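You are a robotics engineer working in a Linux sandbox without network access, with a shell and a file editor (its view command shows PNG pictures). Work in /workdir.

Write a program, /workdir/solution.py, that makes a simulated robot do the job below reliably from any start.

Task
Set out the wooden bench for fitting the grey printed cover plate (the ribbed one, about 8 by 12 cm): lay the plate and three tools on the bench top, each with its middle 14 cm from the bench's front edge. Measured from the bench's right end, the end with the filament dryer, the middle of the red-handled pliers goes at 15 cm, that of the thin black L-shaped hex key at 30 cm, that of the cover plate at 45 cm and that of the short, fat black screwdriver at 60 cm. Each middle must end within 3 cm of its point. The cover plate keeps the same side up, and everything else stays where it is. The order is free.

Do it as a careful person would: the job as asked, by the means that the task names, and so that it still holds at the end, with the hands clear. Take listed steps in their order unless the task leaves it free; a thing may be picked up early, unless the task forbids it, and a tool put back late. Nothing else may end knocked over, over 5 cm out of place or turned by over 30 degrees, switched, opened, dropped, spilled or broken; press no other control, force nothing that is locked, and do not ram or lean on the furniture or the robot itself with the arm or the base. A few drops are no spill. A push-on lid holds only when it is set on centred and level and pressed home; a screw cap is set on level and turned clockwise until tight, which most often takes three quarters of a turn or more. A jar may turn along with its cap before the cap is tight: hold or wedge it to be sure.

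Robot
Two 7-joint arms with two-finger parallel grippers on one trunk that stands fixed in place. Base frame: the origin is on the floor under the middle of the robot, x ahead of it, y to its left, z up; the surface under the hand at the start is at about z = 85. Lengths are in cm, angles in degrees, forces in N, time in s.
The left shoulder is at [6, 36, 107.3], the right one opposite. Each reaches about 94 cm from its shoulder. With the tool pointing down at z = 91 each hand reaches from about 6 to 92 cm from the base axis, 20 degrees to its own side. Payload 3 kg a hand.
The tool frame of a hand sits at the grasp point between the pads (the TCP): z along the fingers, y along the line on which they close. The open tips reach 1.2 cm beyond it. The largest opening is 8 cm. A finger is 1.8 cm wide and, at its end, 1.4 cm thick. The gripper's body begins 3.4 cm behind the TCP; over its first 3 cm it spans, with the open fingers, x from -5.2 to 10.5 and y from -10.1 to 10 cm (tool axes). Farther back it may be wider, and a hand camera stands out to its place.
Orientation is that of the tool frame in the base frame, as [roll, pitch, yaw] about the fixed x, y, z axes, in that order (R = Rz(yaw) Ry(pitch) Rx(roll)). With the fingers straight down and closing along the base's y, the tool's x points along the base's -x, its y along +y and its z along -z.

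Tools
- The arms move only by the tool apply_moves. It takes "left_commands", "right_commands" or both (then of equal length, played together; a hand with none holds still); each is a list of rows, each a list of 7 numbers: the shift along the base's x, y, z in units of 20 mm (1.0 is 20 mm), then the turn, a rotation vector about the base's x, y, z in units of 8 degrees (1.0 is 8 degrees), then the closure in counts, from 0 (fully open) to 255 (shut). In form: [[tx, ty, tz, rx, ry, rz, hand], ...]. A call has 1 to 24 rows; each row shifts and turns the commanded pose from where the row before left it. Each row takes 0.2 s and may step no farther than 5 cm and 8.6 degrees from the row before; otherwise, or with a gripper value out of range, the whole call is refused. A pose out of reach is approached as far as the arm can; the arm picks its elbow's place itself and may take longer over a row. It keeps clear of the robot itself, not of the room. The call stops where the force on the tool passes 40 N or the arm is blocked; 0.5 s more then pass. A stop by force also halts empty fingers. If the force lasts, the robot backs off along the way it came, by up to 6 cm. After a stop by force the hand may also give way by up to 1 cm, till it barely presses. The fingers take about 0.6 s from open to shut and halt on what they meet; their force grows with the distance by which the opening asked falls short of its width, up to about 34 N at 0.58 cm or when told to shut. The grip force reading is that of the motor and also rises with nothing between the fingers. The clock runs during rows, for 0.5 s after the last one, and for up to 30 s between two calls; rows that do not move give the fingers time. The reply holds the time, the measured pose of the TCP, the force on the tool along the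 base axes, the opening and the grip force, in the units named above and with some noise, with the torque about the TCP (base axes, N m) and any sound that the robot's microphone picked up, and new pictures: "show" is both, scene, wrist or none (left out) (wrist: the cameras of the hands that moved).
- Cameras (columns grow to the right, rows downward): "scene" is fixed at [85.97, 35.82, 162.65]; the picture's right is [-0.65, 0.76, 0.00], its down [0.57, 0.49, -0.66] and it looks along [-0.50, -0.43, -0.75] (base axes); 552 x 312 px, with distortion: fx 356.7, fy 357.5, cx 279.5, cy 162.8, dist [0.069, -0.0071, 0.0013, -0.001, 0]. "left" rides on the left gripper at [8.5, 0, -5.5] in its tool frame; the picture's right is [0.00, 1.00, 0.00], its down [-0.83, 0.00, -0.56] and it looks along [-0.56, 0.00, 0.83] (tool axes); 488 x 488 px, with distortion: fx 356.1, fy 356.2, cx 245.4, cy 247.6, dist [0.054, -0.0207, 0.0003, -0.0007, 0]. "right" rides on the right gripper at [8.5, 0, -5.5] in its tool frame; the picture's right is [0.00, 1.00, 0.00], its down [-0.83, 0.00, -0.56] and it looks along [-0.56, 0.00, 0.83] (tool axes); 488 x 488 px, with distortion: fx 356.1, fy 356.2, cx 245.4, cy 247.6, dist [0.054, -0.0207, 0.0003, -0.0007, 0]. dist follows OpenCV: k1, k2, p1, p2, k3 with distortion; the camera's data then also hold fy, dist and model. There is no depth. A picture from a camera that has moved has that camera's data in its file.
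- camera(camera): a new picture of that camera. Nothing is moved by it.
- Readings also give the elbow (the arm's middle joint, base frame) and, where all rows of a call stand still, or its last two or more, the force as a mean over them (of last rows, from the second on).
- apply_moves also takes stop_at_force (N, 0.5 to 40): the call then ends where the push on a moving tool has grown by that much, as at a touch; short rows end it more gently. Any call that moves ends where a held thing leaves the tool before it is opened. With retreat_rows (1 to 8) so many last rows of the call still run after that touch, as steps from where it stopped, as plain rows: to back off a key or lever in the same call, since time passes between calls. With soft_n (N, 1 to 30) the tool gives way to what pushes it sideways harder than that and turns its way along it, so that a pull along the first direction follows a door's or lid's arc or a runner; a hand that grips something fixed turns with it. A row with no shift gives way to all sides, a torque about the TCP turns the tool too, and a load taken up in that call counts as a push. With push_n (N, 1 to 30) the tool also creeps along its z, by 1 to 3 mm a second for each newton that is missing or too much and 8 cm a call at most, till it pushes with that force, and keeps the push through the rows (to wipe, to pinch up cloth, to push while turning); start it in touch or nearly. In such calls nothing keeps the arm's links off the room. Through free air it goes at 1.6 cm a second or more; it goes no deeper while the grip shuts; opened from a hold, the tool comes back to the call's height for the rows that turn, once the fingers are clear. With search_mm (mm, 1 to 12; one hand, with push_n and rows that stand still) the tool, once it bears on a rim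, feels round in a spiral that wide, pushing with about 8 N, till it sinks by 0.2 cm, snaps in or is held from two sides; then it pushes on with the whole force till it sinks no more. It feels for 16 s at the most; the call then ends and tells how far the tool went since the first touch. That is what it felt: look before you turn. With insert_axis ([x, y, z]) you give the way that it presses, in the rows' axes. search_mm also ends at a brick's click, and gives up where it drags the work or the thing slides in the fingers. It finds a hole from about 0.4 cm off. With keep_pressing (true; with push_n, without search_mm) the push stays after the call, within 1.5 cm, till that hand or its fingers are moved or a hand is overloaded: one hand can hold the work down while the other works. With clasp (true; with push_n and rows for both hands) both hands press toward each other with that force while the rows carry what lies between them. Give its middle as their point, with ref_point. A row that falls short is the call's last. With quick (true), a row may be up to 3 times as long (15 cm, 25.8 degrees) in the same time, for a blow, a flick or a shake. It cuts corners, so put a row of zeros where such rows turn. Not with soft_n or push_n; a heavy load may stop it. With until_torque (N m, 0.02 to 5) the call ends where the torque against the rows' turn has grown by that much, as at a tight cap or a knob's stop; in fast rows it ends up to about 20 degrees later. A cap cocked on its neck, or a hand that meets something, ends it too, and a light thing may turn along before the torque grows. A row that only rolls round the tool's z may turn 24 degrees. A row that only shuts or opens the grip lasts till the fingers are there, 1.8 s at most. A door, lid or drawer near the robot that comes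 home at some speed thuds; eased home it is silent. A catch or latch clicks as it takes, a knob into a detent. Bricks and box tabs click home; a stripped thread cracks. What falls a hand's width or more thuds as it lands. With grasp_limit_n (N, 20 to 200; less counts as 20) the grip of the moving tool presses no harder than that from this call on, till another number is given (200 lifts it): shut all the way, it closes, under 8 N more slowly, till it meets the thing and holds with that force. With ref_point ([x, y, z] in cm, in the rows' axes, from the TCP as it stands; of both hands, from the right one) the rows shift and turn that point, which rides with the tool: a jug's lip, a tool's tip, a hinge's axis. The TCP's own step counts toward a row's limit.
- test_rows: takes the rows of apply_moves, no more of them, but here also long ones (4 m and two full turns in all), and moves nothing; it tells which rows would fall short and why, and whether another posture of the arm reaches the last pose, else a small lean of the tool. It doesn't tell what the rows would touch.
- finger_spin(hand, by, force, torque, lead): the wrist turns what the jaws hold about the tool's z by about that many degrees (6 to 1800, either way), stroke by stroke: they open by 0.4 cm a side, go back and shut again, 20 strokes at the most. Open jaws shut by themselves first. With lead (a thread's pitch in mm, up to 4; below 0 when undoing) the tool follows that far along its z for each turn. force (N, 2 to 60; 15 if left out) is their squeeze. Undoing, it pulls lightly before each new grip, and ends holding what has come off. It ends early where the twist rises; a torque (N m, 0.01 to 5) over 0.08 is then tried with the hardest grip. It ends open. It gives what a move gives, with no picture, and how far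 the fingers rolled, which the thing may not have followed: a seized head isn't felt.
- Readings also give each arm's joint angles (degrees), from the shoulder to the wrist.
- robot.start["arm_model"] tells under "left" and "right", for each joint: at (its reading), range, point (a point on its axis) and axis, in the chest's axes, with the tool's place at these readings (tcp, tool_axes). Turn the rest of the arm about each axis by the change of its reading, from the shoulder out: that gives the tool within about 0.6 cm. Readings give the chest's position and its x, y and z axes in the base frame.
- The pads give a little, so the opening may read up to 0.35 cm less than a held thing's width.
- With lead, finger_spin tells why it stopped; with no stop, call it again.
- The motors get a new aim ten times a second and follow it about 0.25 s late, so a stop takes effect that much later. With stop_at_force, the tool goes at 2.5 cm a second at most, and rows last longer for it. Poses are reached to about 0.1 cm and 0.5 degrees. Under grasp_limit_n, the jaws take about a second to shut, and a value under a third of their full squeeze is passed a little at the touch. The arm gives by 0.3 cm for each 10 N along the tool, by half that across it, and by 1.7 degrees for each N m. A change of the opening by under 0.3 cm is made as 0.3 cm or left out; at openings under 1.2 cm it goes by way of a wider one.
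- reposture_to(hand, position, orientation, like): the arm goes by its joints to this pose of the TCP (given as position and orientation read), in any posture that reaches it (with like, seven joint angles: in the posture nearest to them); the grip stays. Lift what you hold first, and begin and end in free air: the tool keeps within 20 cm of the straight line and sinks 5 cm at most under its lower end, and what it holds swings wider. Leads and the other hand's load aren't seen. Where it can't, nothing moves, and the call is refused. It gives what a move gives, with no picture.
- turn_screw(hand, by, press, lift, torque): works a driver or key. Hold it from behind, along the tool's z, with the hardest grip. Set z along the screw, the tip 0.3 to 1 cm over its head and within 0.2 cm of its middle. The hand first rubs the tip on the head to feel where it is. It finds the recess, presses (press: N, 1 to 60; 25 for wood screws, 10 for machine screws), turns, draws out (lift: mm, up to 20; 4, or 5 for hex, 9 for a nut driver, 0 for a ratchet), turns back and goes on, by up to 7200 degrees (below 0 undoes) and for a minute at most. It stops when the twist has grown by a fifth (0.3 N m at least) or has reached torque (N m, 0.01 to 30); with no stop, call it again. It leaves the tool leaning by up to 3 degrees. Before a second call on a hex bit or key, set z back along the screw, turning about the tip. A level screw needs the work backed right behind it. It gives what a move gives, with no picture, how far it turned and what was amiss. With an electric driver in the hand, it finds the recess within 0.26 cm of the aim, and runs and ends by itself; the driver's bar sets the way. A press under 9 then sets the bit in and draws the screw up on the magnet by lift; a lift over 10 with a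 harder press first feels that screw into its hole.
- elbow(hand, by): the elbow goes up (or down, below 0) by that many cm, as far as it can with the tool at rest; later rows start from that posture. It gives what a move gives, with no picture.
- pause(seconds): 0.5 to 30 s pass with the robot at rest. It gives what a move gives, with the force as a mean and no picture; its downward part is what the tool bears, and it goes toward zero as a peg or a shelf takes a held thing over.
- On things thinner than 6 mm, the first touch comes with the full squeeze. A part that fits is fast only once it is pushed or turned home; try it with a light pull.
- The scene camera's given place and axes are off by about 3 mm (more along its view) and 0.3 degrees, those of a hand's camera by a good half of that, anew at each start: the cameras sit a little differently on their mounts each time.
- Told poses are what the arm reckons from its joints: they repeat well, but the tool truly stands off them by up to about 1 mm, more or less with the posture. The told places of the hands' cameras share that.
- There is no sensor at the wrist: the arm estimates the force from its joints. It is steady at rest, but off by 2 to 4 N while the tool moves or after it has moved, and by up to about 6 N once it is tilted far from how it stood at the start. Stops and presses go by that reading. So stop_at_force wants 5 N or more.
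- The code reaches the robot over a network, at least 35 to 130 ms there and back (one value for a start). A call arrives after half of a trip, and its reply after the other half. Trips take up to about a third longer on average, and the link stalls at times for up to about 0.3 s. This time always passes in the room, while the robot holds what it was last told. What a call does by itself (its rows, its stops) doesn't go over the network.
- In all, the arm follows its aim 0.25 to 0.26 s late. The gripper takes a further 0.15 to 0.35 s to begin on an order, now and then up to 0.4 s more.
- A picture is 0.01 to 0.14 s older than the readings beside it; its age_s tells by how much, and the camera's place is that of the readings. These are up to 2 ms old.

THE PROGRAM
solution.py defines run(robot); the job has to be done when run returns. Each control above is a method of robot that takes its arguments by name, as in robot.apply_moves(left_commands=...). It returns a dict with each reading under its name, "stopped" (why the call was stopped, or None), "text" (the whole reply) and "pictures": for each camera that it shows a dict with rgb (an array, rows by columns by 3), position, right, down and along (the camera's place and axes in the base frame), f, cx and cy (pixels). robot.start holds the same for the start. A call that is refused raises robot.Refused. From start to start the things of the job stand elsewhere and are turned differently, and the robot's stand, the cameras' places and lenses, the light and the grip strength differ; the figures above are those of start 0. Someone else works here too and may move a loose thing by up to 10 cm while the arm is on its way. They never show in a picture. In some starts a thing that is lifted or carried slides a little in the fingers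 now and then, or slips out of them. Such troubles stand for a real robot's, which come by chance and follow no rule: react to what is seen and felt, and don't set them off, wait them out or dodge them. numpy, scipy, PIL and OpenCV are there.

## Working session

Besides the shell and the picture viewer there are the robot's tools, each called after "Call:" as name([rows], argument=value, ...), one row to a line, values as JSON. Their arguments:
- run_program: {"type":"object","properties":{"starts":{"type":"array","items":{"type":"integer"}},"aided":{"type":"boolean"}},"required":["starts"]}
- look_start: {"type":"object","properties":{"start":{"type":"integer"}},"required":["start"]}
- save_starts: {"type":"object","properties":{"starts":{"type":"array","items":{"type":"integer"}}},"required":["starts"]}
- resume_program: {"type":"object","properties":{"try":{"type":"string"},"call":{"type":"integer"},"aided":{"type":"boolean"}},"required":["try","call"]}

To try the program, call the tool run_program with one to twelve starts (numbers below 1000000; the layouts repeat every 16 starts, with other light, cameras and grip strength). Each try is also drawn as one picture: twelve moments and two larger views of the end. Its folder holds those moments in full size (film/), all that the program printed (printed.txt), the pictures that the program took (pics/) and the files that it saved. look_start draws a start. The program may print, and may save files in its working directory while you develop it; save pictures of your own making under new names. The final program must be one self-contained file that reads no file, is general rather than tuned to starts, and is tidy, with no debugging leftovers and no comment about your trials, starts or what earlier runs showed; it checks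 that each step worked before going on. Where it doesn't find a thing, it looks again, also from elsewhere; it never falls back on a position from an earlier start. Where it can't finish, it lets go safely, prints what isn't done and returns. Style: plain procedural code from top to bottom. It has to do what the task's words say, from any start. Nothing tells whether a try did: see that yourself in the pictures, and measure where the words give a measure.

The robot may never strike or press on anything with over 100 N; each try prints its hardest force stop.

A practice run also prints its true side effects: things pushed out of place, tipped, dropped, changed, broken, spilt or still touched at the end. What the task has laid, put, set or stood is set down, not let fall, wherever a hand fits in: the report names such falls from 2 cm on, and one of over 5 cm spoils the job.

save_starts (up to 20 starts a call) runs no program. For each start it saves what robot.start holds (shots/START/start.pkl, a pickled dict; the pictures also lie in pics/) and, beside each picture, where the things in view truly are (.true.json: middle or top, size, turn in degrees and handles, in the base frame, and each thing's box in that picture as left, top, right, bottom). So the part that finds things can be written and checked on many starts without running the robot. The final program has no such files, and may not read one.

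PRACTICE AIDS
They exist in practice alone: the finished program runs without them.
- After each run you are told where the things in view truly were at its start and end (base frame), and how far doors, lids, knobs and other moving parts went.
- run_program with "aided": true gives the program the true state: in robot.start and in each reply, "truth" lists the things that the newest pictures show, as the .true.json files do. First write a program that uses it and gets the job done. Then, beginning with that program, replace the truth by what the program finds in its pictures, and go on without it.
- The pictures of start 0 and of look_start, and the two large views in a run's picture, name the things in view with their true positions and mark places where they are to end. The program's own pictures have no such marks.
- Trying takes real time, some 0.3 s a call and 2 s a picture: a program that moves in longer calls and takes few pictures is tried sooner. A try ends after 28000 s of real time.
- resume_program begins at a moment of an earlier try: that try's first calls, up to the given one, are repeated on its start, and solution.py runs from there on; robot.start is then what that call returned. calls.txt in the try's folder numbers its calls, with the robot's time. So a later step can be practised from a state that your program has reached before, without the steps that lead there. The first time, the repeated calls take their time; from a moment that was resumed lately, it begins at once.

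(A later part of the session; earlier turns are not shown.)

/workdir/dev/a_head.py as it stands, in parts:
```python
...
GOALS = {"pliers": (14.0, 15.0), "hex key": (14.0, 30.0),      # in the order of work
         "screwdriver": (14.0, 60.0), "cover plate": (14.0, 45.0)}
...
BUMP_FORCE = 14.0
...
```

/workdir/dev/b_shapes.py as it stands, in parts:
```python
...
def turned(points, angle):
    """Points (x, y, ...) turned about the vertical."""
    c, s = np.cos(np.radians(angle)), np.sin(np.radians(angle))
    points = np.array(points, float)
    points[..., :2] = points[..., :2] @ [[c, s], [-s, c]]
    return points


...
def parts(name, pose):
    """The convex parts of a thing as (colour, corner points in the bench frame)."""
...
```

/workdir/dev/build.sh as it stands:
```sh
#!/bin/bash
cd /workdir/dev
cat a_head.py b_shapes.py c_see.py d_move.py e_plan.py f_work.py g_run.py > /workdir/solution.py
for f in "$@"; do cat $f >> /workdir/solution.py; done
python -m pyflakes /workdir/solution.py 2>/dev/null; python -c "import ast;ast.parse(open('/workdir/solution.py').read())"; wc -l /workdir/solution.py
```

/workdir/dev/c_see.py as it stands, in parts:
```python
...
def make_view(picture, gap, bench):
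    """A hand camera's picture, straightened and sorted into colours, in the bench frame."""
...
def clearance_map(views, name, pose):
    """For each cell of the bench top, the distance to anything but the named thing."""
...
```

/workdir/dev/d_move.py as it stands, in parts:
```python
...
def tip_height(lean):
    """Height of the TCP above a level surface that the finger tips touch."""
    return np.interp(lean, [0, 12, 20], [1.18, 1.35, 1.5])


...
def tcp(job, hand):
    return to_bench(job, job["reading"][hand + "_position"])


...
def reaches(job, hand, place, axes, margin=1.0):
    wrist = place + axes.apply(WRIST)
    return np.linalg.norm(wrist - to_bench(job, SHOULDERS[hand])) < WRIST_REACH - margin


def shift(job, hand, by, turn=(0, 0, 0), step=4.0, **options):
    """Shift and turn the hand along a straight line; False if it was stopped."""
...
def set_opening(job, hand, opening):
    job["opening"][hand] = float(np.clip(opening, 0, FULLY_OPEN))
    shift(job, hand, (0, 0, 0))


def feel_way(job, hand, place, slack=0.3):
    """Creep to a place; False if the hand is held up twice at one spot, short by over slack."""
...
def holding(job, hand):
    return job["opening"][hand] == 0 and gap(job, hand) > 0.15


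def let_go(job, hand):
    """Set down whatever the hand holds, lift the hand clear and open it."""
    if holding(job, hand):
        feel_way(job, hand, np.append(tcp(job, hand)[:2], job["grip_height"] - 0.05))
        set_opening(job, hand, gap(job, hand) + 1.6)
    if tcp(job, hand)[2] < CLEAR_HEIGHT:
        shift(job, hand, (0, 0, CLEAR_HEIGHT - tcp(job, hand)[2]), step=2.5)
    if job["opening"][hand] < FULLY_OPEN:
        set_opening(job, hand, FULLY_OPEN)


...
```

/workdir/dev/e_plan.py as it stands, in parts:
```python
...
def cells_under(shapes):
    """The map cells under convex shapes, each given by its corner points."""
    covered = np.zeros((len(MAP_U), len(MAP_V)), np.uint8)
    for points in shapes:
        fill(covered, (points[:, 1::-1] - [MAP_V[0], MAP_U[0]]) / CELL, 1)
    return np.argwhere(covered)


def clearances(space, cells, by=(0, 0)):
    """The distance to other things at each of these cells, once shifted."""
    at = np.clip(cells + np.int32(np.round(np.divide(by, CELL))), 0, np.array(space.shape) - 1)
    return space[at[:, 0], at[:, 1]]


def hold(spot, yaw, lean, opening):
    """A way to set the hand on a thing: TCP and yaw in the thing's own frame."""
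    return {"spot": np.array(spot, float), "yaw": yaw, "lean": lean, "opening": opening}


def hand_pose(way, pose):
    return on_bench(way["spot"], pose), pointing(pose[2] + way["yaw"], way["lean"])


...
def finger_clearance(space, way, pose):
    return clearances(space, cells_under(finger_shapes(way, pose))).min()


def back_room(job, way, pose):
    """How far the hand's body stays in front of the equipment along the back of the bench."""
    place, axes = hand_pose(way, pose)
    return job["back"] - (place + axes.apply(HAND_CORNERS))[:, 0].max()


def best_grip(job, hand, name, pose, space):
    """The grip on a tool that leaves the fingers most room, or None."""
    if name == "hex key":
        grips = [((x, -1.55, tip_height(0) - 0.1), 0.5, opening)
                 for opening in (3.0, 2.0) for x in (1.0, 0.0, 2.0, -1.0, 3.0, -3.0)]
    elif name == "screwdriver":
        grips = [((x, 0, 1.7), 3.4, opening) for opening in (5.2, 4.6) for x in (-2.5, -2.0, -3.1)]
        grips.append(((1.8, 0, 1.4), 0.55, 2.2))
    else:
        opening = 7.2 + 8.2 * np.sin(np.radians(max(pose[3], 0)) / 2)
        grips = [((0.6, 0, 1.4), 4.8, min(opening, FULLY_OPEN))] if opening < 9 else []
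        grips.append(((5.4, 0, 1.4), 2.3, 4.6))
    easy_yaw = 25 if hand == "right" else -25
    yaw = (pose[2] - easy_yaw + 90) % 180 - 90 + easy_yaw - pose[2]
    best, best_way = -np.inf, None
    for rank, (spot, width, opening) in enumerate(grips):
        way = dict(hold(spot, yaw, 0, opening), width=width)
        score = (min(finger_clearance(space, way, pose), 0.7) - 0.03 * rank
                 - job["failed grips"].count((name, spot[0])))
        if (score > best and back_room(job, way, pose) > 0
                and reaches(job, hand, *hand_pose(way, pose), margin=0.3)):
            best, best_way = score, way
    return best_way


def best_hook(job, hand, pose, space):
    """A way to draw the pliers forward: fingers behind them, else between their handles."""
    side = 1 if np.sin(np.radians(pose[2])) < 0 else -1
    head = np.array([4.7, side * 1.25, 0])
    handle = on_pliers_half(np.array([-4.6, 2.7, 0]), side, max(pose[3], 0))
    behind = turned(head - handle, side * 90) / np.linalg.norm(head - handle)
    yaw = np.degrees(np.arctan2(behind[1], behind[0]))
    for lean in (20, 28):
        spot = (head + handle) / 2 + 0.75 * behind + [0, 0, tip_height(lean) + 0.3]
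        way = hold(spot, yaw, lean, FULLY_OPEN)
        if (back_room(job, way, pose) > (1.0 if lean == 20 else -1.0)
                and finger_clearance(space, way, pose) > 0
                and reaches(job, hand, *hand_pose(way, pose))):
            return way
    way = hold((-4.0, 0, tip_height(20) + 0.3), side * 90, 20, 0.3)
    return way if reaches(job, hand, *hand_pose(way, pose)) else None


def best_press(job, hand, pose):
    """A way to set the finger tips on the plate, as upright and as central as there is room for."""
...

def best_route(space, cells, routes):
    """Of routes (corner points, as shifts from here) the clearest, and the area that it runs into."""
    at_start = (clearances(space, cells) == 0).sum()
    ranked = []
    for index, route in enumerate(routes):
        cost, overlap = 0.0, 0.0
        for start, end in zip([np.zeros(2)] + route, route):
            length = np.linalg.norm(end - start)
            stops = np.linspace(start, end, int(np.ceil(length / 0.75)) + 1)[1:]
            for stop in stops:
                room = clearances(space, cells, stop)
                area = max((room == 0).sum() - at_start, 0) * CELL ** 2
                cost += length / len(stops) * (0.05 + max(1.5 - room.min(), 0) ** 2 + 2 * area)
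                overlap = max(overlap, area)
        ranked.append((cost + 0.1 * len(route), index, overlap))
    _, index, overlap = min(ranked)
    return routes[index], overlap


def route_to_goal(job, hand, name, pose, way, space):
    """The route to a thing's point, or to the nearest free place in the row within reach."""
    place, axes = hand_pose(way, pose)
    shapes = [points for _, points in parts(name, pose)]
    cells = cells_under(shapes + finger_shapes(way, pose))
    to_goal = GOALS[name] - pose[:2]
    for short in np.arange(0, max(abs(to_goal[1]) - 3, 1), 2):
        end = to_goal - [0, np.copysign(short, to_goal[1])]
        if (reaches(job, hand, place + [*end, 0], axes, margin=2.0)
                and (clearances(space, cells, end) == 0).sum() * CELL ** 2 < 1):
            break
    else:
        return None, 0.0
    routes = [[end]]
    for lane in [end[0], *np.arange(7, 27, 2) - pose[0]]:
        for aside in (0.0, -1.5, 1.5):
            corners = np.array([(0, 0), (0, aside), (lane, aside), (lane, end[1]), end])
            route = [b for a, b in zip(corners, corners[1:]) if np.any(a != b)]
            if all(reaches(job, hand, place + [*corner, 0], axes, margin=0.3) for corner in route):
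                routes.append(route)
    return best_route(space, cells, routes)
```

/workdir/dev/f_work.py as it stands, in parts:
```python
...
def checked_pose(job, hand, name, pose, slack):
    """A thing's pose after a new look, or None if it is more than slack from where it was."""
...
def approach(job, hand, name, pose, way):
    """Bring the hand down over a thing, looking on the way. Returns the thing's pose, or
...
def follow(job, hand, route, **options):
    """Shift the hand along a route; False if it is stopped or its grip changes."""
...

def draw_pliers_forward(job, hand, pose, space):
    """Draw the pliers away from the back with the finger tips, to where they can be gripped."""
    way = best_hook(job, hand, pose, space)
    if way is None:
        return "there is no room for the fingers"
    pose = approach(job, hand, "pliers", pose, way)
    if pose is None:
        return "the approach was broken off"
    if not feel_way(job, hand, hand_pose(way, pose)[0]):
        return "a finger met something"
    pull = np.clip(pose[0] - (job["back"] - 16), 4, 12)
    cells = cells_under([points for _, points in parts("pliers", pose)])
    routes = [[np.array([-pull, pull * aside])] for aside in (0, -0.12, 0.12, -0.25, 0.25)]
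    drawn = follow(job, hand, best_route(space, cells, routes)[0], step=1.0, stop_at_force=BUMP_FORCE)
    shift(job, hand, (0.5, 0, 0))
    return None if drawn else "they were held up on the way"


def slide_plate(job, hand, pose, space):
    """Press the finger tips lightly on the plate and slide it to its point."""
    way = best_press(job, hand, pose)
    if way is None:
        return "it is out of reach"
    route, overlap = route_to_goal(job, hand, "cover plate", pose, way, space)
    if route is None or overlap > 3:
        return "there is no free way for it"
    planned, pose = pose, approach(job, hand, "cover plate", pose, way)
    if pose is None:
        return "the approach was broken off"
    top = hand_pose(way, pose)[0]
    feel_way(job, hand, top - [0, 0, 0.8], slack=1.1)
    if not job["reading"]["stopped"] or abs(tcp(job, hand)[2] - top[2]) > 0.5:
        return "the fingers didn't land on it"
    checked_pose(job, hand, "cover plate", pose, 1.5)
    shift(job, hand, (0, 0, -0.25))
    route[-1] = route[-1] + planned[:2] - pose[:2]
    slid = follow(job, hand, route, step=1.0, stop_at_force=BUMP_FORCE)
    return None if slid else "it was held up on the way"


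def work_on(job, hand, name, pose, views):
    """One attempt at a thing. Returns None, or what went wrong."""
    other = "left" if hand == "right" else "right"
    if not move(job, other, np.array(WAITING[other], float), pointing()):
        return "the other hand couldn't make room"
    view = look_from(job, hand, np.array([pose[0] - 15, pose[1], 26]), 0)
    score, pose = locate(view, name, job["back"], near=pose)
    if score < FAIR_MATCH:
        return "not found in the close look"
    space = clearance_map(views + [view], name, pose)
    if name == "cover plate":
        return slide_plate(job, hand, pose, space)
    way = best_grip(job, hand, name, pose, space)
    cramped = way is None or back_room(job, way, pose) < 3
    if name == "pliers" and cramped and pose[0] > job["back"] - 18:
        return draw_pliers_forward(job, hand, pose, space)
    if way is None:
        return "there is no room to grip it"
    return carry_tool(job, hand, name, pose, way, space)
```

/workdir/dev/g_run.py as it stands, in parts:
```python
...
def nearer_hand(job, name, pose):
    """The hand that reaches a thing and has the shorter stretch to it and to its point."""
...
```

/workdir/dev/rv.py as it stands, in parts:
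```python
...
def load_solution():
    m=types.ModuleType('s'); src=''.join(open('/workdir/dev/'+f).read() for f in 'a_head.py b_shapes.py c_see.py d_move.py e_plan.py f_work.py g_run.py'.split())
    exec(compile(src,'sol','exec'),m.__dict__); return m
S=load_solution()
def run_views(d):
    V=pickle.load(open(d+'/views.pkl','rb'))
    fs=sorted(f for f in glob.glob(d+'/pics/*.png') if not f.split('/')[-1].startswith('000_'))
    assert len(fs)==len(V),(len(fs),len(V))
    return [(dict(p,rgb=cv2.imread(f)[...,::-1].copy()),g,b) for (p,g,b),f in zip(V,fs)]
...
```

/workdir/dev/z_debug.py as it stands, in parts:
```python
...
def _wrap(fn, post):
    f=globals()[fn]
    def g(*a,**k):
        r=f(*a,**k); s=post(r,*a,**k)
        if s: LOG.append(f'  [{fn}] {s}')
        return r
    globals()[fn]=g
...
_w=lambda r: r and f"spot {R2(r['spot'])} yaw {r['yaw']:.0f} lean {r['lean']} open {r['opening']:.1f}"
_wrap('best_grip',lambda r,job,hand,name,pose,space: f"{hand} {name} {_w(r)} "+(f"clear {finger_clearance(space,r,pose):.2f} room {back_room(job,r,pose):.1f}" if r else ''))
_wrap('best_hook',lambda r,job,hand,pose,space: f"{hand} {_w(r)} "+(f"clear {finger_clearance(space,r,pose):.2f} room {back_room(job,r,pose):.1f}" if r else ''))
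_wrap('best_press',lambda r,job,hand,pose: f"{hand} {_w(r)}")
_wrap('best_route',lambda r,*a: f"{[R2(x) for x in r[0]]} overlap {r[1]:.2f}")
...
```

```bash
cd /workdir; for n in 26 27 28 30 31; do echo == $n; grep -B7 -A8 "broken off" runs/011_start$n/log.txt | grep -E "match.* h(26|1[0-9]|[0-9]) |best_" | cut -c1-130; done; echo; grep -A6 "t57.5" runs/011_start22/log.txt | cut -c1-170; sed -n '/broken off/,/hex key/p' runs/011_start26/log.txt | cut -c1-170 | head -5;  grep -E "pliers|shift" runs/011_start26/log.txt | head -30 | cut -c1-150 | tail -22
```

```text
== 26
  [match] #5 h26 pliers [33.61, 23.86, 279.67, -0.41] fit 0.96 shown 1.00
  [best_grip] right pliers None 
  [best_hook] right spot [0.17, 2.72, 1.8] yaw 81 lean 28 open 8.0 clear 3.00 room 1.1
  [match] #6 h11 pliers [33.72, 23.83, 280.17, -0.82] fit 0.93 shown 0.95
  [match] #7 h7 pliers [32.02, 30.71, 386.82, -29.92] fit 0.23 shown 0.10
  [match] #10 h26 pliers [27.6, 24.52, 267.07, 25.41] fit 0.94 shown 1.00
  [best_grip] right pliers spot [5.4, 0.0, 1.4] yaw -180 lean 0 open 4.6 clear 6.45 room 2.5
  [best_hook] right spot [0.74, 3.67, 1.8] yaw 68 lean 20 open 8.0 clear 5.25 room 3.6
  [match] #11 h12 pliers [27.77, 24.42, 266.92, 24.17] fit 0.94 shown 0.85
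  [match] #12 h8 pliers [27.75, 24.44, 267.89, 23.15] fit 0.95 shown 0.78
== 27
  [match] #15 h26 pliers [20.68, 19.57, 278.05, -0.4] fit 0.97 shown 1.00
  [best_grip] right pliers spot [0.6, 0.0, 1.4] yaw -180 lean 0 open 7.2 clear 7.09 room 8.9
  [best_route] [[-6.68, -4.57]] overlap 0.00
  [match] #16 h15 pliers [20.84, 20.18, 276.21, -0.47] fit 0.94 shown 1.00
  [match] #17 h11 pliers [19.02, 24.82, 290.27, -68.99] fit 0.04 shown 0.85
  [match] #20 h26 pliers [14.36, 23.99, 247.99, 25.66] fit 0.95 shown 1.00
  [best_grip] right pliers spot [5.4, 0.0, 1.4] yaw -180 lean 0 open 4.6 clear 8.75 room 17.4
  [best_route] [[-0.36, -8.99]] overlap 0.00
  [match] #21 h15 pliers [14.69, 24.43, 246.24, 27.98] fit 0.97 shown 0.67
  [match] #22 h11 pliers [14.68, 24.4, 245.82, 31.86] fit 0.96 shown 0.38
== 28
  [match] #15 h26 hex key [8.64, 78.34, -0.05, 0.0] fit 0.97 shown 1.00
  [best_grip] left hex key spot [1.0, -1.55, 1.08] yaw 0 lean 0 open 3.0 clear 10.25 room 25.4
  [best_route] [[5.36, -42.34]] overlap 0.00
  [match] #16 h15 hex key [8.64, 78.41, -0.04, 0.0] fit 0.97 shown 1.00
  [match] #17 h11 hex key [9.0, 76.07, 0.99, 0.0] fit 0.98 shown 0.50
  [match] #20 h26 hex key [9.42, 73.01, 3.11, 0.0] fit 0.97 shown 1.00
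  [best_grip] left hex key spot [1.0, -1.55, 1.08] yaw 0 lean 0 open 3.0 clear 10.50 room 24.5
  [best_route] [[4.58, -37.01]] overlap 0.00
  [match] #21 h15 hex key [9.36, 73.08, 2.86, 0.0] fit 0.96 shown 1.00
  [match] #22 h11 hex key [9.36, 73.13, 3.26, 0.0] fit 0.97 shown 0.75
== 30
  [match] #15 h26 hex key [13.72, 82.16, 0.1, 0.0] fit 0.96 shown 1.00
  [best_grip] left hex key spot [1.0, -1.55, 1.08] yaw -0 lean 0 open 3.0 clear 10.24 room 20.3
  [best_route] [[-2.72, 0.0], [-2.72, -46.16], [0.28, -46.16]] overlap 0.00
  [match] #16 h15 hex key [13.73, 82.17, -0.24, 0.0] fit 0.96 shown 1.00
  [match] #17 h11 hex key [22.68, 87.06, 10.87, 0.0] fit 0.00 shown 0.00
  [match] #20 h26 hex key [8.18, 84.29, -0.74, 0.0] fit 0.96 shown 1.00
  [best_grip] left hex key spot [1.0, -1.55, 1.08] yaw -0 lean 0 open 3.0 clear 9.35 room 25.9
  [best_route] [[5.82, -48.29]] overlap 0.00
  [match] #21 h15 hex key [8.27, 84.32, -1.36, 0.0] fit 0.97 shown 1.00
  [match] #22 h11 hex key [8.24, 84.31, -1.13, 0.0] fit 0.97 shown 0.75
== 31
  [match] #15 h26 hex key [7.05, 74.72, 0.34, 0.0] fit 0.97 shown 1.00
  [best_grip] left hex key spot [1.0, -1.55, 1.08] yaw -0 lean 0 open 3.0 clear 9.44 room 27.2
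  [best_route] [[6.95, -44.72]] overlap 0.00
  [match] #16 h15 hex key [6.95, 74.77, 0.63, 0.0] fit 0.96 shown 1.00
  [match] #17 h11 hex key [20.12, 80.1, 40.63, 0.0] fit 0.00 shown 0.00
  [match] #20 h26 hex key [8.03, 65.78, 4.96, 0.0] fit 0.97 shown 1.00
  [best_grip] right hex key spot [1.0, -1.55, 1.08] yaw -0 lean 0 open 3.0 clear 9.00 room 26.0
  [best_route] [[5.97, -35.78]] overlap 0.00
  [match] #21 h15 hex key [8.03, 65.85, 4.67, 0.0] fit 0.94 shown 1.00
  [match] #22 h11 hex key [8.0, 65.84, 4.59, 0.0] fit 0.95 shown 0.75

  [shift] t57.5 right by [0.0, 0.0, 1.5] -> [24.48, 24.3, 2.91] gap 3.83 F [0.3, -0.7, -1.8] stopped in row 2 (right hand): the held thing left the tool; the commanded po
  [work_on] ==== right pliers: it slipped or was held up on the way
  [shift] t58.0 right by [0.0, 0.0, -1.56] -> [24.5, 24.3, 2.8] gap 0.0 F [0.8, 0.2, -1.2] stopped in row 1 (right hand): the held thing left the tool; the commanded pose
  [shift] t59.2 right by [-0.02, -0.0, -1.45] -> [24.5, 24.33, 2.73] gap 0.0 F [1.2, 0.3, -0.9] stopped in row 3 (right hand): the force on the tool changed by as much as
  [shift] t60.4 right by [0, 0, 0] -> [24.51, 24.32, 2.74] gap 1.6 F [0.6, 0.2, -1.3] 
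  [match] #14 h45 cover plate [36.2, 39.51, 1.18, 0.0] fit 0.81 shown 0.62
  [survey] t71.3 n2 {'pliers': [24.07, 24.67, 280.43, 0.85], 'cover plate': [36.16, 39.99, 1.21, 0.0], 'hex key': [9.11, 79.01, 0.3, 0.0], 'screwdriver': [21.88, 68.39, 2
  [work_on] ==== right pliers: the approach was broken off
  [match] #9 h45 cover plate [36.28, 37.75, 180.39, 0.0] fit 0.97 shown 0.50
  [survey] t28.4 n2 {'pliers': [27.64, 24.48, 266.6, 25.77], 'cover plate': [36.61, 37.73, 0.77, 0.0], 'hex key': [7.72, 71.32, 0.19, 0.0], 'screwdriver': [23.03, 64.02, 
  [best_grip] right pliers spot [5.4, 0.0, 1.4] yaw -180 lean 0 open 4.6 clear 6.45 room 2.5
  [match] #11 h12 pliers [27.77, 24.42, 266.92, 24.17] fit 0.94 shown 0.85
  [match] #12 h8 pliers [27.75, 24.44, 267.89, 23.15] fit 0.95 shown 0.78
  [shift] t43.8 right by [0.59, -0.25, -2.01] -> [31.28, 23.62, 3.73] gap 8.0 F [-0.2, 0.3, 1.3] 
  [shift] t45.4 right by [-0.05, -0.03, -1.93] -> [31.2, 23.54, 1.96] gap 8.0 F [1.5, -0.4, 3.7] 
  [shift] t47.7 right by [-4.0, 0.0, 0.0] -> [27.17, 23.56, 1.83] gap 8.0 F [0.6, -0.1, 1.9] 
  [shift] t48.5 right by [0.5, 0.0, 0.0] -> [27.64, 23.62, 1.74] gap 8.0 F [-0.4, -0.3, 0.3] 
  [work_on] ==== right pliers: None
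  [survey] t56.4 n2 {'pliers': [24.78, 24.19, 253.74, -0.11], 'cover plate': [36.56, 37.72, 1.75, 0.0], 'hex key': [7.67, 71.3, 0.13, 0.0], 'screwdriv
  [match] #15 h26 pliers [24.77, 24.24, 254.53, -0.31] fit 0.97 shown 1.00
  [best_grip] right pliers spot [0.6, 0.0, 1.4] yaw -180 lean 0 open 7.2 clear 9.80 room 5.0
  [match] #16 h15 pliers [24.78, 24.6, 253.41, -0.29] fit 0.93 shown 1.00
  [match] #17 h11 pliers [24.79, 24.67, 253.08, -0.46] fit 0.92 shown 1.00
  [shift] t71.6 right by [0.03, 0.08, -1.99] -> [24.59, 24.14, 3.32] gap 7.2 F [0.0, -0.1, 0.3] 
  [shift] t73.3 right by [0.03, -0.05, -1.92] -> [24.64, 24.05, 1.47] gap 7.2 F [0.9, -0.1, 2.1] 
  [shift] t75.2 right by [0, 0, 0] -> [24.64, 24.06, 1.47] gap 4.84 F [0.6, 0.2, 2.3] 
  [shift] t76.3 right by [0.0, 0.0, 1.5] -> [24.74, 24.1, 2.99] gap 4.84 F [-0.3, 0.5, -1.4] 
  [shift] t78.6 right by [-10.79, -9.67, 0.0] -> [13.93, 14.38, 2.97] gap 4.84 F [-0.2, -0.7, -0.8] 
  [work_on] ==== right pliers: None
  [shift] t80.0 right by [0.0, 0.0, -1.55] -> [13.9, 14.4, 1.45] gap 4.84 F [-0.8, -0.2, 1.5] 
  [shift] t81.1 right by [0, 0, 0] -> [13.89, 14.39, 1.35] gap 6.43 F [-0.3, 0.6, 1.5] 
  [survey] t91.6 n2 {'pliers': [14.27, 14.57, 254.11, -0.25], 'cover plate': [36.6, 37.75, 0.82, 0.0], 'hex key': [7.69, 71.33, 0.12, 0.0], 'screwdriv
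```

View /workdir/runs/011_start26/film.png

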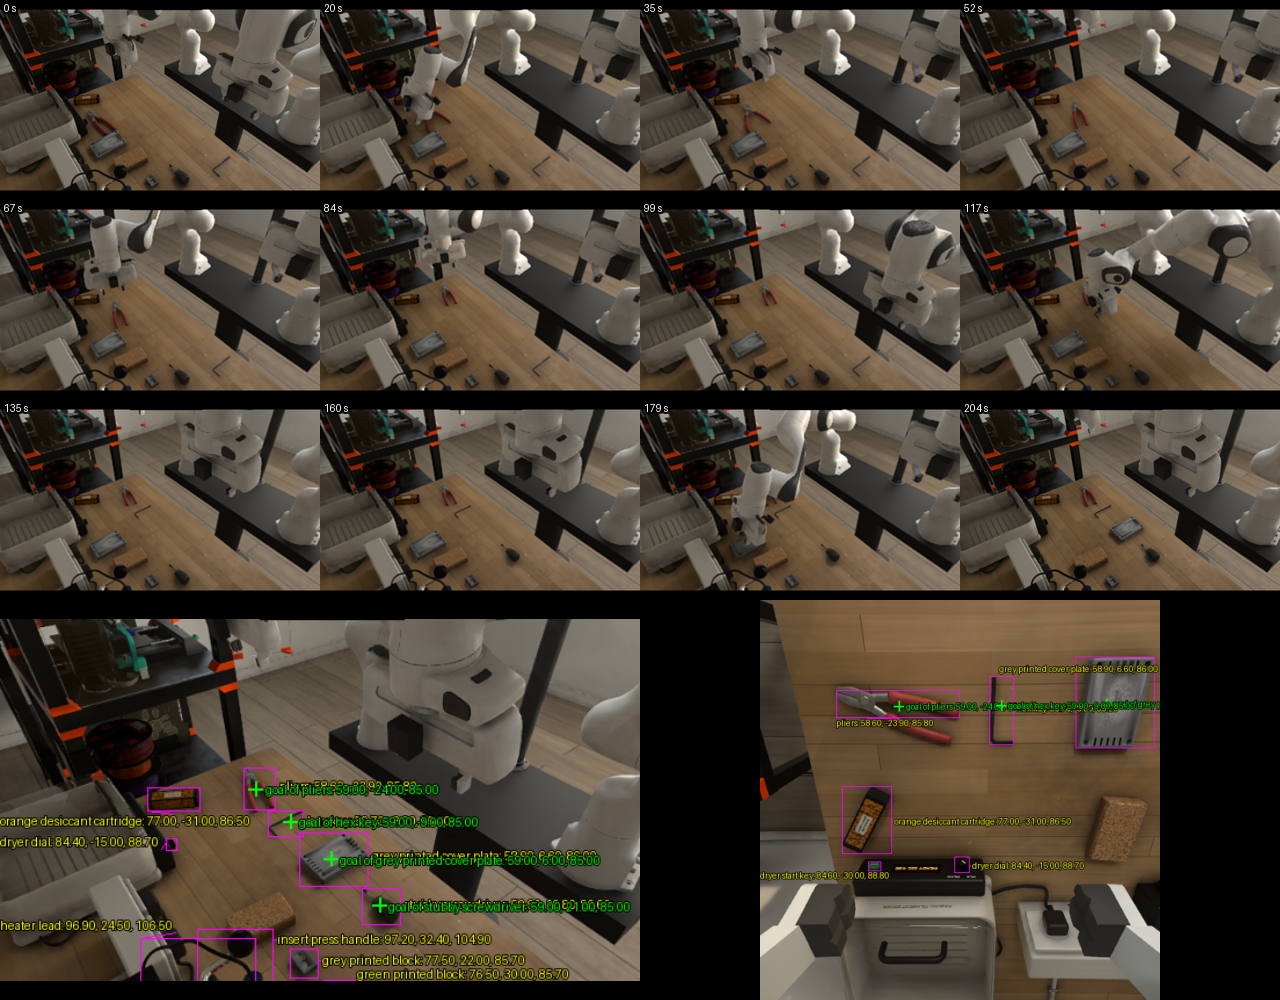

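```bash
cd /workdir/dev; python - <<'E'
def sub(f,a,b):
    s=open(f).read(); assert a in s,(f,a); open(f,'w').write(s.replace(a,b))
sub('f_work.py','''    checked_pose(job, hand, "cover plate", pose, 1.5)
''','''    if checked_pose(job, hand, "cover plate", pose, 1.5) is None:
        return "the fingers landed in the wrong place"
''')
sub('d_move.py','''    if holding(job, hand):
        feel_way''','''    if holding(job, hand):
        shift(job, hand, (0, 0, 0))     # the jaws shut fully if the thing has just slipped out
    if holding(job, hand):
        feel_way''')
E
grep survey /workdir/runs/011_start27/log.txt | tail -1 | cut -c1-120
cat > t_plan.py <<'E'
from rv import *
rng=np.random.default_rng(0)
N=int(sys.argv[1])
for d in sorted(sum([glob.glob(f'/workdir/runs/{a}*') for a in sys.argv[2:]],[])):
    V=run_views(d); L=open(d+'/log.txt').read()
    back=float(re.search(r'back ([\d.]+)',L)[1]); done=set(); out=[]
    for m in re.finditer(r'\[match\] #(\d+) h2\d ([a-z ]+) (\[.*\]) fit',L):
        i,name,pose0=int(m[1]),m[2],np.array(eval(m[3]))
        if name in done: continue
        done.add(name)
        job={'bench':V[i][2],'back':back,'failed grips':[]}
        space=S.clearance_map([S.make_view(*V[k]) for k in (i-2,i-1,i)],name,pose0)
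        n=0; bad=[]
        for _ in range(N*6):
            if n>=N: break
            r,a=rng.uniform(4,10),rng.uniform(0,6.283)
            pose=pose0+[r*np.cos(a),r*np.sin(a),rng.uniform(-10,10),0]
            if name=='pliers' and rng.random()<.7: pose[2:]+=[rng.uniform(-20,10),25]
            cells=S.cells_under([p for _,p in S.parts(name,pose)])
            if S.clearances(space,cells).min()<.3 or pose[0]<5: continue
            n+=1; hand=S.nearer_hand(job,name,pose); why=None
            if name=='cover plate':
                way=S.best_press(job,hand,pose)
                if way is None: why='nopress'
                else:
                    route,ov=S.route_to_goal(job,hand,name,pose,way,space)
                    if route is None or ov>3: why='noroute'
                    elif ov>0: why=f'ov{ov:.1f}'
            else:
                way=S.best_grip(job,hand,name,pose,space)
                if name=='pliers' and (way is None or S.back_room(job,way,pose)<3) and pose[0]>back-18:
                    way=S.best_hook(job,hand,pose,space)
                    if way is None: why='nohook'
                    elif way['opening']<1: why='between'
                elif way is None: why='nogrip'
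                else:
                    route,ov=S.route_to_goal(job,hand,name,pose,way,space)
                    c=S.finger_clearance(space,way,pose)
                    if route is None: why='noroute'
                    elif ov>=.5: why=f'high{ov:.1f}'
                    elif c==0: why='finger0'
                    elif name=='screwdriver' and way['width']<1: why='shaft'
            if why: bad.append(f"{why}@{pose[0]:.0f},{pose[1]:.0f}")
        out.append(f"   {name} from {pose0[:2].round(0)} {len(bad)}/{n} "+' '.join(bad))
    print(d.split('/')[-1],'front',round(V[-1][2]['origin'][0])); print('\n'.join(out),flush=True)
E
time python t_plan.py 16 010_start[0458] 011_start{18,27,30} 009
```

```text
  [survey] t259.3 n2 {'pliers': [14.1, 15.07, 249.92, -0.34], 'hex key': [14.09, 29.6, -1.21, 0.0], 'cover plate': [13.7
009_start3 front 50
   pliers from [35. 24.] 1/16 between@36,20
   hex key from [22. 82.] 0/16 
   screwdriver from [24. 67.] 0/16 
   cover plate from [36. 40.] 0/16 
010_start0 front 30
   pliers from [31. 25.] 4/16 between@35,21 between@36,23 between@36,21 between@36,22
   hex key from [ 8. 73.] 0/16 
   screwdriver from [24. 68.] 1/16 shaft@27,75
   cover plate from [29. 41.] 1/16 ov0.1@27,34
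010_start4 front 30
   pliers from [32. 22.] 3/16 between@37,25 between@36,17 between@37,21
   hex key from [21. 80.] 0/16 
   screwdriver from [25. 65.] 4/16 shaft@27,60 shaft@26,69 shaft@27,58 shaft@27,61
   cover plate from [32. 38.] 3/16 ov1.7@26,30 ov1.4@26,31 ov0.9@28,30
010_start5 front 45
   pliers from [35. 23.] 1/16 between@36,27
   hex key from [ 9. 73.] 0/16 
   screwdriver from [24. 66.] 1/16 shaft@26,75
   cover plate from [27. 41.] 1/16 ov0.1@30,32
010_start8 front 50
   pliers from [28. 22.] 2/16 between@37,25 between@33,25
   hex key from [21. 70.] 0/16 
   screwdriver from [25. 50.] 1/16 shaft@28,57
   cover plate from [36. 40.] 0/16 
011_start18 front 45
   pliers from [33. 24.] 5/16 between@36,21 between@37,25 between@37,19 between@38,30 between@37,27
   hex key from [ 8. 72.] 0/16 
   screwdriver from [24. 54.] 0/16 
   cover plate from [26. 40.] 1/16 ov0.1@27,34
011_start27 front 50
   pliers from [32. 22.] 1/16 between@35,17
   hex key from [14. 70.] 0/16 
   screwdriver from [25. 58.] 1/16 finger0@26,52
   cover plate from [27. 39.] 0/16 
011_start30 front 50
   pliers from [29. 25.] 5/16 between@36,23 between@34,26 between@37,20 between@33,27 between@36,26
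   hex key from [14. 82.] 0/16 
   screwdriver from [20. 64.] 2/16 shaft@26,68 shaft@26,66
   cover plate from [37. 39.] 0/16 
real	0m20.440s
user	0m20.649s
sys	0m0.294s
```

```bash
cd /workdir; rm -rf dev_v1; cp -r dev dev_v1; cd dev; python - <<'E'
def sub(f,a,b):
    s=open(f).read(); assert a in s,(f,a); open(f,'w').write(s.replace(a,b))
def cut(f,a,b,new):
    s=open(f).read(); i=s.index(a); j=s.index(b,i); open(f,'w').write(s[:i]+new+s[j:])
cut('e_plan.py','def best_hook','def best_route','''def best_press(job, hand, name, pose):
    """A way to set the finger tips on the plate or on the pliers' pivot, as upright and as
    central as there is room for."""
    choices = [(15, 0), (22, 0), (22, 1.5), (28, 0), (28, 2.0), (28, 3.5)]
    top, opening, leeway = ((4.6, 0, 1.2), 0.3, 0) if name == "pliers" else ((0, 0, 2.0), 3.8, 3.5)
    for lean, forward in choices:
        way = hold(top + turned([-forward, 0, tip_height(lean)], -pose[2]), -pose[2], lean, opening)
        if (forward <= leeway and back_room(job, way, pose) > 0
                and reaches(job, hand, *hand_pose(way, pose))):
            return way
    return None


''')
sub('e_plan.py','for aside in (0.0, -1.5, 1.5):','for aside in (0.0, -1.5, 1.5, end[1] / 2, end[1] * 3 / 4):')
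sub('e_plan.py','((1.8, 0, 1.4), 0.55, 2.2)','((2.2, 0, 1.4), 0.55, 2.2)')
cut('f_work.py','def draw_pliers_forward','def work_on','''def slide(job, hand, name, pose, space):
    """Press the finger tips lightly on a thing and slide it: the plate to its point, the
    pliers forward to where there is room to grip them."""
    way = best_press(job, hand, name, pose)
    if way is None:
        return "out of reach"
    end = (job["back"] - 16, pose[1]) if name == "pliers" else GOALS[name]
    route, overlap = route_to_goal(job, hand, name, pose, way, space, end)
    if route is None or overlap > 3:
        return "no free way"
    planned, pose = pose, approach(job, hand, name, pose, dict(way, opening=max(way["opening"], 3.8)))
    if pose is None:
        return "the approach was broken off"
    set_opening(job, hand, way["opening"])
    top = hand_pose(way, pose)[0]
    feel_way(job, hand, top - [0, 0, 0.8], slack=1.1)
    if not job["reading"]["stopped"] or abs(tcp(job, hand)[2] - top[2]) > 0.5:
        return "the fingers didn't land on it"
    if checked_pose(job, hand, name, pose, 1.5) is None and name != "pliers":
        return "the fingers landed in the wrong place"
    shift(job, hand, (0, 0, -0.25))
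    route[-1] = route[-1] + planned[:2] - pose[:2]
    slid = follow(job, hand, route, step=1.0, stop_at_force=BUMP_FORCE)
    return None if slid else "held up on the way"


''')
sub('f_work.py','slide_plate(job, hand, pose, space)','slide(job, hand, name, pose, space)')
sub('f_work.py','draw_pliers_forward(job, hand, pose, space)','slide(job, hand, name, pose, space)')
sub('e_plan.py','def route_to_goal(job, hand, name, pose, way, space):','def route_to_goal(job, hand, name, pose, way, space, goal=None):')
sub('e_plan.py','to_goal = GOALS[name] - pose[:2]','to_goal = (goal or GOALS[name]) - pose[:2]')
s=open('z_debug.py').read()
s='\n'.join(l for l in s.split('\n') if "_wrap('best_hook'" not in l).replace("lambda r,job,hand,pose: f\"{hand} {_w(r)}\"","lambda r,job,hand,name,pose: f\"{hand} {name} {_w(r)}\"")
open('z_debug.py','w').write(s)
E
cat > z_force.py <<'E'
_bg=best_grip
def best_grip(job,hand,name,pose,space):
    if name=='screwdriver' and not job.get('forced'):
        job['forced']=1; keep=job['failed grips']; job['failed grips']=[(name,x) for x in (-2.5,-2.0,-3.1)]*3
        r=_bg(job,hand,name,pose,space); job['failed grips']=keep; return r
    return _bg(job,hand,name,pose,space)
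E
./build.sh z_debug.py z_force.py
```

```text
815 /workdir/solution.py
```

Call:
run_program(starts=[19,21,23,24])

```text
start 19: the program ran to its end; ended at 298 s after 196 calls; force stops 0; side effects: none; picture: runs/012_start19/film.png
truly, at the start (base frame, cm): pliers middle [83.9, -25.6, 85.8], turned -82.0 degrees; finishing bench top top [78.0, 41.0, 85.0], turned -90.0 degrees; grey printed cover plate middle [85.8, -9.1, 86.0], turned 0.0 degrees; stubby screwdriver middle [75.1, 17.9, 86.6], turned -90.0 degrees; hex key middle [72.2, 32.9, 85.2], turned 0.0 degrees; brass insert of the green block middle [81.5, 20.0, 86.6], slid to 0.0 (shut 0.0, open 0.6); green printed block middle [81.5, 20.0, 85.7], turned -90.0 degrees; brass insert of the white block middle [82.0, 28.0, 86.6], slid to 0.0 (shut 0.0, open 0.6); brass insert of the grey block middle [82.5, 12.0, 86.6], slid to 0.0 (shut 0.0, open 0.6); white printed block middle [82.0, 28.0, 85.7], turned -90.0 degrees; grey printed block middle [82.5, 12.0, 85.7], turned -90.0 degrees; orange desiccant cartridge middle [82.0, -41.0, 86.5], turned -30.0 degrees; sanding block middle [84.0, 1.0, 86.5], turned -5.0 degrees; support scrap middle [79.5, 42.3, 86.0], turned -97.0 degrees; yellow scrap tray middle [82.5, 41.5, 87.0], turned 0.0 degrees; support scrap middle [82.5, 41.5, 86.0], turned -88.0 degrees
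truly, at the end (base frame, cm): pliers middle [63.0, -34.8, 85.8], turned -92.0 degrees; finishing bench top top [78.0, 41.0, 85.0], turned -90.0 degrees; grey printed cover plate middle [63.9, -4.1, 86.0], turned 0.0 degrees; stubby screwdriver middle [64.0, 11.2, 86.6], turned -98.0 degrees; hex key middle [64.0, -19.0, 85.2], turned 0.0 degrees; brass insert of the green block middle [81.5, 20.0, 86.6], slid to 0.0 (shut 0.0, open 0.6); heater lead middle [101.9, 14.5, 106.5]; green printed block middle [81.5, 20.0, 85.7], turned -90.0 degrees; insert press handle middle [102.2, 22.5, 104.9], slid to -0.0 (shut 0.0, open 6.0); brass insert of the grey block middle [82.5, 12.0, 86.6], slid to 0.0 (shut 0.0, open 0.6); brass insert of the white block middle [82.0, 28.0, 86.6], slid to 0.0 (shut 0.0, open 0.6); dryer dial middle [89.4, -25.0, 88.7], turned to -35.0 degrees (shut -35.0, open 35.0); grey printed block middle [82.5, 12.0, 85.7], turned -90.0 degrees; white printed block middle [82.0, 28.0, 85.7], turned -90.0 degrees; orange desiccant cartridge middle [82.0, -41.0, 86.5], turned -30.0 degrees; dryer start key middle [89.6, -40.0, 88.8], slid to -0.0 (shut 0.0, open 0.3)
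truly, parts that move: brass insert of the green block slides from 0 (shut) to 6 (open) mm: 0 at the start, 0 to 0 on the way, 0 at the end; brass insert of the white block slides from 0 (shut) to 6 (open) mm: 0 at the start, 0 to 0 on the way, 0 at the end; brass insert of the grey block slides from 0 (shut) to 6 (open) mm: 0 at the start, 0 to 0 on the way, 0 at the end; insert press handle slides from 0 (shut) to 60 (open) mm: -0 at the start, -0 to -0 on the way, -0 at the end; dryer dial turns from -35 (shut) to 35 (open) degrees: -35 at the start, -35 to -35 on the way, -35 at the end; dryer start key slides from 0 (shut) to 3 (open) mm: -0 at the start, -0 to -0 on the way, -0 at the end; dryer lid turns from 0 (shut) to 100 (open) degrees: -0 at the start, -0 to -0 on the way, -0 at the end; insert press switch turns from -35 (shut) to 35 (open) degrees: -35 at the start, -35 to -35 on the way, -35 at the end
No longer in the same place: pliers.
Attempt 1 at the pliers: the approach was broken off.
Attempt 1 at the screwdriver: it slipped or was held up on the way.
Done: pliers, last seen 0.9 cm from the goal.
Done: hex key, last seen 0.0 cm from the goal.
Done: screwdriver, last seen 0.4 cm from the goal.
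Done: cover plate, last seen 0.3 cm from the goal.

start 21: the program ran to its end; ended at 206 s after 135 calls; force stops 0; side effects: none; picture: runs/012_start21/film.png
truly, at the start (base frame, cm): pliers middle [79.5, -21.3, 85.8], turned -82.0 degrees; finishing bench top top [73.0, 46.0, 85.0], turned -90.0 degrees; grey printed cover plate middle [71.7, -3.2, 86.0], turned 0.0 degrees; stubby screwdriver middle [70.0, 22.3, 86.6], turned -90.0 degrees; hex key middle [55.0, 29.2, 85.2], turned 0.0 degrees; brass insert of the green block middle [76.5, 25.0, 86.6], slid to 0.0 (shut 0.0, open 0.6); brass insert of the grey block middle [77.5, 17.0, 86.6], slid to 0.0 (shut 0.0, open 0.6); green printed block middle [76.5, 25.0, 85.7], turned -90.0 degrees; grey printed block middle [77.5, 17.0, 85.7], turned -90.0 degrees; brass insert of the white block middle [77.0, 33.0, 86.6], slid to 0.0 (shut 0.0, open 0.6); white printed block middle [77.0, 33.0, 85.7], turned -90.0 degrees; sanding block middle [79.0, 6.0, 86.5], turned -5.0 degrees; heater lead middle [96.9, 19.5, 106.5]; insert press handle middle [97.2, 27.4, 104.9], slid to -0.0 (shut 0.0, open 6.0); orange desiccant cartridge middle [77.0, -36.0, 86.5], turned -30.0 degrees; insert press switch middle [90.2, 16.8, 87.3], turned to -35.0 degrees (shut -35.0, open 35.0)
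truly, at the end (base frame, cm): pliers middle [58.6, -28.4, 85.8], turned -157.0 degrees; finishing bench top top [73.0, 46.0, 85.0], turned -90.0 degrees; grey printed cover plate middle [58.8, 0.9, 86.0], turned 0.0 degrees; stubby screwdriver middle [59.0, 16.1, 86.6], turned -90.0 degrees; hex key middle [58.7, -14.2, 85.2], turned 0.0 degrees; heater lead middle [96.9, 19.5, 106.5]; brass insert of the green block middle [76.5, 25.0, 86.6], slid to 0.0 (shut 0.0, open 0.6); green printed block middle [76.5, 25.0, 85.7], turned -90.0 degrees; insert press handle middle [97.2, 27.4, 104.9], slid to -0.0 (shut 0.0, open 6.0); brass insert of the grey block middle [77.5, 17.0, 86.6], slid to 0.0 (shut 0.0, open 0.6); brass insert of the white block middle [77.0, 33.0, 86.6], slid to 0.0 (shut 0.0, open 0.6); grey printed block middle [77.5, 17.0, 85.7], turned -90.0 degrees; dryer dial middle [84.4, -20.0, 88.7], turned to -35.0 degrees (shut -35.0, open 35.0); white printed block middle [77.0, 33.0, 85.7], turned -90.0 degrees; orange desiccant cartridge middle [77.0, -36.0, 86.5], turned -30.0 degrees; dryer start key middle [84.6, -35.0, 88.8], slid to -0.0 (shut 0.0, open 0.3)
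truly, parts that move: brass insert of the green block slides from 0 (shut) to 6 (open) mm: 0 at the start, 0 to 0 on the way, 0 at the end; brass insert of the grey block slides from 0 (shut) to 6 (open) mm: 0 at the start, 0 to 0 on the way, 0 at the end; brass insert of the white block slides from 0 (shut) to 6 (open) mm: 0 at the start, 0 to 0 on the way, 0 at the end; insert press handle slides from 0 (shut) to 60 (open) mm: -0 at the start, -0 to -0 on the way, -0 at the end; insert press switch turns from -35 (shut) to 35 (open) degrees: -35 at the start, -35 to -35 on the way, -35 at the end; dryer dial turns from -35 (shut) to 35 (open) degrees: -35 at the start, -35 to -35 on the way, -35 at the end; dryer start key slides from 0 (shut) to 3 (open) mm: -0 at the start, -0 to -0 on the way, -0 at the end; dryer lid turns from 0 (shut) to 100 (open) degrees: -0 at the start, -0 to -0 on the way, -0 at the end
No longer in the same place: pliers.
Done: pliers, last seen 0.3 cm from the goal.
Done: hex key, last seen 0.3 cm from the goal.
Done: screwdriver, last seen 0.3 cm from the goal.
Done: cover plate, last seen 0.2 cm from the goal.

start 23: the program ran to its end; ended at 203 s after 132 calls; force stops 0; side effects: none; picture: runs/012_start23/film.png
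truly, at the start (base frame, cm): pliers middle [79.3, -31.3, 85.8], turned -82.0 degrees; finishing bench top top [73.0, 36.0, 85.0], turned -90.0 degrees; grey printed cover plate middle [71.7, -15.4, 86.0], turned 0.0 degrees; stubby screwdriver middle [67.8, 13.6, 86.6], turned -90.0 degrees; hex key middle [58.0, 22.8, 85.2], turned 0.0 degrees; orange desiccant cartridge middle [77.0, -46.0, 86.5], turned -30.0 degrees; dryer dial middle [84.4, -30.0, 88.7], turned to -35.0 degrees (shut -35.0, open 35.0); dryer start key middle [84.6, -45.0, 88.8], slid to -0.0 (shut 0.0, open 0.3); brass insert of the green block middle [76.5, 15.0, 86.6], slid to 0.0 (shut 0.0, open 0.6); brass insert of the white block middle [77.0, 23.0, 86.6], slid to 0.0 (shut 0.0, open 0.6); green printed block middle [76.5, 15.0, 85.7], turned -90.0 degrees; white printed block middle [77.0, 23.0, 85.7], turned -90.0 degrees; brass insert of the grey block middle [77.5, 7.0, 86.6], slid to 0.0 (shut 0.0, open 0.6); sanding block middle [79.0, -4.0, 86.5], turned -5.0 degrees; grey printed block middle [77.5, 7.0, 85.7], turned -90.0 degrees; support scrap middle [74.5, 37.3, 86.0], turned -97.0 degrees
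truly, at the end (base frame, cm): pliers middle [58.3, -38.5, 85.8], turned -141.0 degrees; finishing bench top top [73.0, 36.0, 85.0], turned -90.0 degrees; grey printed cover plate middle [58.7, -9.1, 86.0], turned 0.0 degrees; stubby screwdriver middle [58.0, 5.4, 86.6], turned -90.0 degrees; hex key middle [58.9, -24.0, 85.2], turned 2.0 degrees; brass insert of the green block middle [76.5, 15.0, 86.6], slid to 0.0 (shut 0.0, open 0.6); heater lead middle [96.9, 9.5, 106.5]; green printed block middle [76.5, 15.0, 85.7], turned -90.0 degrees; insert press handle middle [97.2, 17.5, 104.9], slid to -0.0 (shut 0.0, open 6.0); brass insert of the grey block middle [77.5, 7.0, 86.6], slid to 0.0 (shut 0.0, open 0.6); brass insert of the white block middle [77.0, 23.0, 86.6], slid to 0.0 (shut 0.0, open 0.6); dryer dial middle [84.4, -30.0, 88.7], turned to -35.0 degrees (shut -35.0, open 35.0); grey printed block middle [77.5, 7.0, 85.7], turned -90.0 degrees; white printed block middle [77.0, 23.0, 85.7], turned -90.0 degrees; orange desiccant cartridge middle [77.0, -46.0, 86.5], turned -30.0 degrees; dryer start key middle [84.6, -45.0, 88.8], slid to -0.0 (shut 0.0, open 0.3)
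truly, parts that move: dryer dial turns from -35 (shut) to 35 (open) degrees: -35 at the start, -35 to -35 on the way, -35 at the end; dryer start key slides from 0 (shut) to 3 (open) mm: -0 at the start, -0 to -0 on the way, -0 at the end; brass insert of the green block slides from 0 (shut) to 6 (open) mm: 0 at the start, 0 to 0 on the way, 0 at the end; brass insert of the white block slides from 0 (shut) to 6 (open) mm: 0 at the start, 0 to 0 on the way, 0 at the end; brass insert of the grey block slides from 0 (shut) to 6 (open) mm: 0 at the start, 0 to 0 on the way, 0 at the end; insert press handle slides from 0 (shut) to 60 (open) mm: -0 at the start, -0 to -0 on the way, -0 at the end; dryer lid turns from 0 (shut) to 100 (open) degrees: -0 at the start, -0 to -0 on the way, -0 at the end; insert press switch turns from -35 (shut) to 35 (open) degrees: -35 at the start, -35 to -35 on the way, -35 at the end
Attempt 1 at the hex key: it slipped or was held up on the way.
Done: pliers, last seen 0.4 cm from the goal.
Done: hex key, last seen 0.1 cm from the goal.
Done: screwdriver, last seen 0.6 cm from the goal.
Done: cover plate, last seen 0.3 cm from the goal.

start 24: the program ran to its end; ended at 206 s after 130 calls; force stops 0; side effects: none; picture: runs/012_start24/film.png
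truly, at the start (base frame, cm): pliers middle [76.9, -21.7, 85.8], turned -82.0 degrees; finishing bench top top [78.0, 46.0, 85.0], turned -90.0 degrees; grey printed cover plate middle [85.6, -3.9, 86.0], turned 0.0 degrees; stubby screwdriver middle [74.4, 6.6, 86.6], turned -90.0 degrees; hex key middle [70.4, 26.1, 85.2], turned 0.0 degrees; brass insert of the green block middle [81.5, 25.0, 86.6], slid to 0.0 (shut 0.0, open 0.6); brass insert of the grey block middle [82.5, 17.0, 86.6], slid to 0.0 (shut 0.0, open 0.6); green printed block middle [81.5, 25.0, 85.7], turned -90.0 degrees; grey printed block middle [82.5, 17.0, 85.7], turned -90.0 degrees; brass insert of the white block middle [82.0, 33.0, 86.6], slid to 0.0 (shut 0.0, open 0.6); white printed block middle [82.0, 33.0, 85.7], turned -90.0 degrees; sanding block middle [84.0, 6.0, 86.5], turned -5.0 degrees; heater lead middle [101.9, 19.5, 106.5]; insert press handle middle [102.2, 27.4, 104.9], slid to -0.0 (shut 0.0, open 6.0); orange desiccant cartridge middle [82.0, -36.0, 86.5], turned -30.0 degrees; support scrap middle [79.5, 47.3, 86.0], turned -97.0 degrees
truly, at the end (base frame, cm): pliers middle [63.0, -28.9, 85.8], turned -91.0 degrees; finishing bench top top [78.0, 46.0, 85.0], turned -90.0 degrees; grey printed cover plate middle [64.3, 1.0, 86.0], turned 0.0 degrees; stubby screwdriver middle [64.2, 15.9, 86.6], turned -90.0 degrees; hex key middle [63.9, -13.9, 85.2], turned -2.0 degrees; heater lead middle [101.9, 19.5, 106.5]; brass insert of the green block middle [81.5, 25.0, 86.6], slid to 0.0 (shut 0.0, open 0.6); insert press handle middle [102.2, 27.4, 104.9], slid to -0.0 (shut 0.0, open 6.0); green printed block middle [81.5, 25.0, 85.7], turned -90.0 degrees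; brass insert of the grey block middle [82.5, 17.0, 86.6], slid to 0.0 (shut 0.0, open 0.6); brass insert of the white block middle [82.0, 33.0, 86.6], slid to 0.0 (shut 0.0, open 0.6); grey printed block middle [82.5, 17.0, 85.7], turned -90.0 degrees; dryer dial middle [89.4, -20.0, 88.7], turned to -35.0 degrees (shut -35.0, open 35.0); white printed block middle [82.0, 33.0, 85.7], turned -90.0 degrees; orange desiccant cartridge middle [82.0, -36.0, 86.5], turned -30.0 degrees; dryer start key middle [89.6, -35.0, 88.8], slid to -0.0 (shut 0.0, open 0.3)
truly, parts that move: brass insert of the green block slides from 0 (shut) to 6 (open) mm: 0 at the start, 0 to 0 on the way, 0 at the end; brass insert of the grey block slides from 0 (shut) to 6 (open) mm: 0 at the start, 0 to 0 on the way, 0 at the end; brass insert of the white block slides from 0 (shut) to 6 (open) mm: 0 at the start, 0 to 0 on the way, 0 at the end; insert press handle slides from 0 (shut) to 60 (open) mm: -0 at the start, -0 to -0 on the way, -0 at the end; insert press switch turns from -35 (shut) to 35 (open) degrees: -35 at the start, -35 to -35 on the way, -35 at the end; dryer dial turns from -35 (shut) to 35 (open) degrees: -35 at the start, -35 to -35 on the way, -35 at the end; dryer start key slides from 0 (shut) to 3 (open) mm: -0 at the start, -0 to -0 on the way, -0 at the end; dryer lid turns from 0 (shut) to 100 (open) degrees: -0 at the start, -0 to -0 on the way, -0 at the end
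No longer in the same place: hex key.
Attempt 1 at the hex key: the approach was broken off.
Done: pliers, last seen 0.3 cm from the goal.
Done: hex key, last seen 0.2 cm from the goal.
Done: screwdriver, last seen 0.2 cm from the goal.
Done: cover plate, last seen 0.1 cm from the goal.
```

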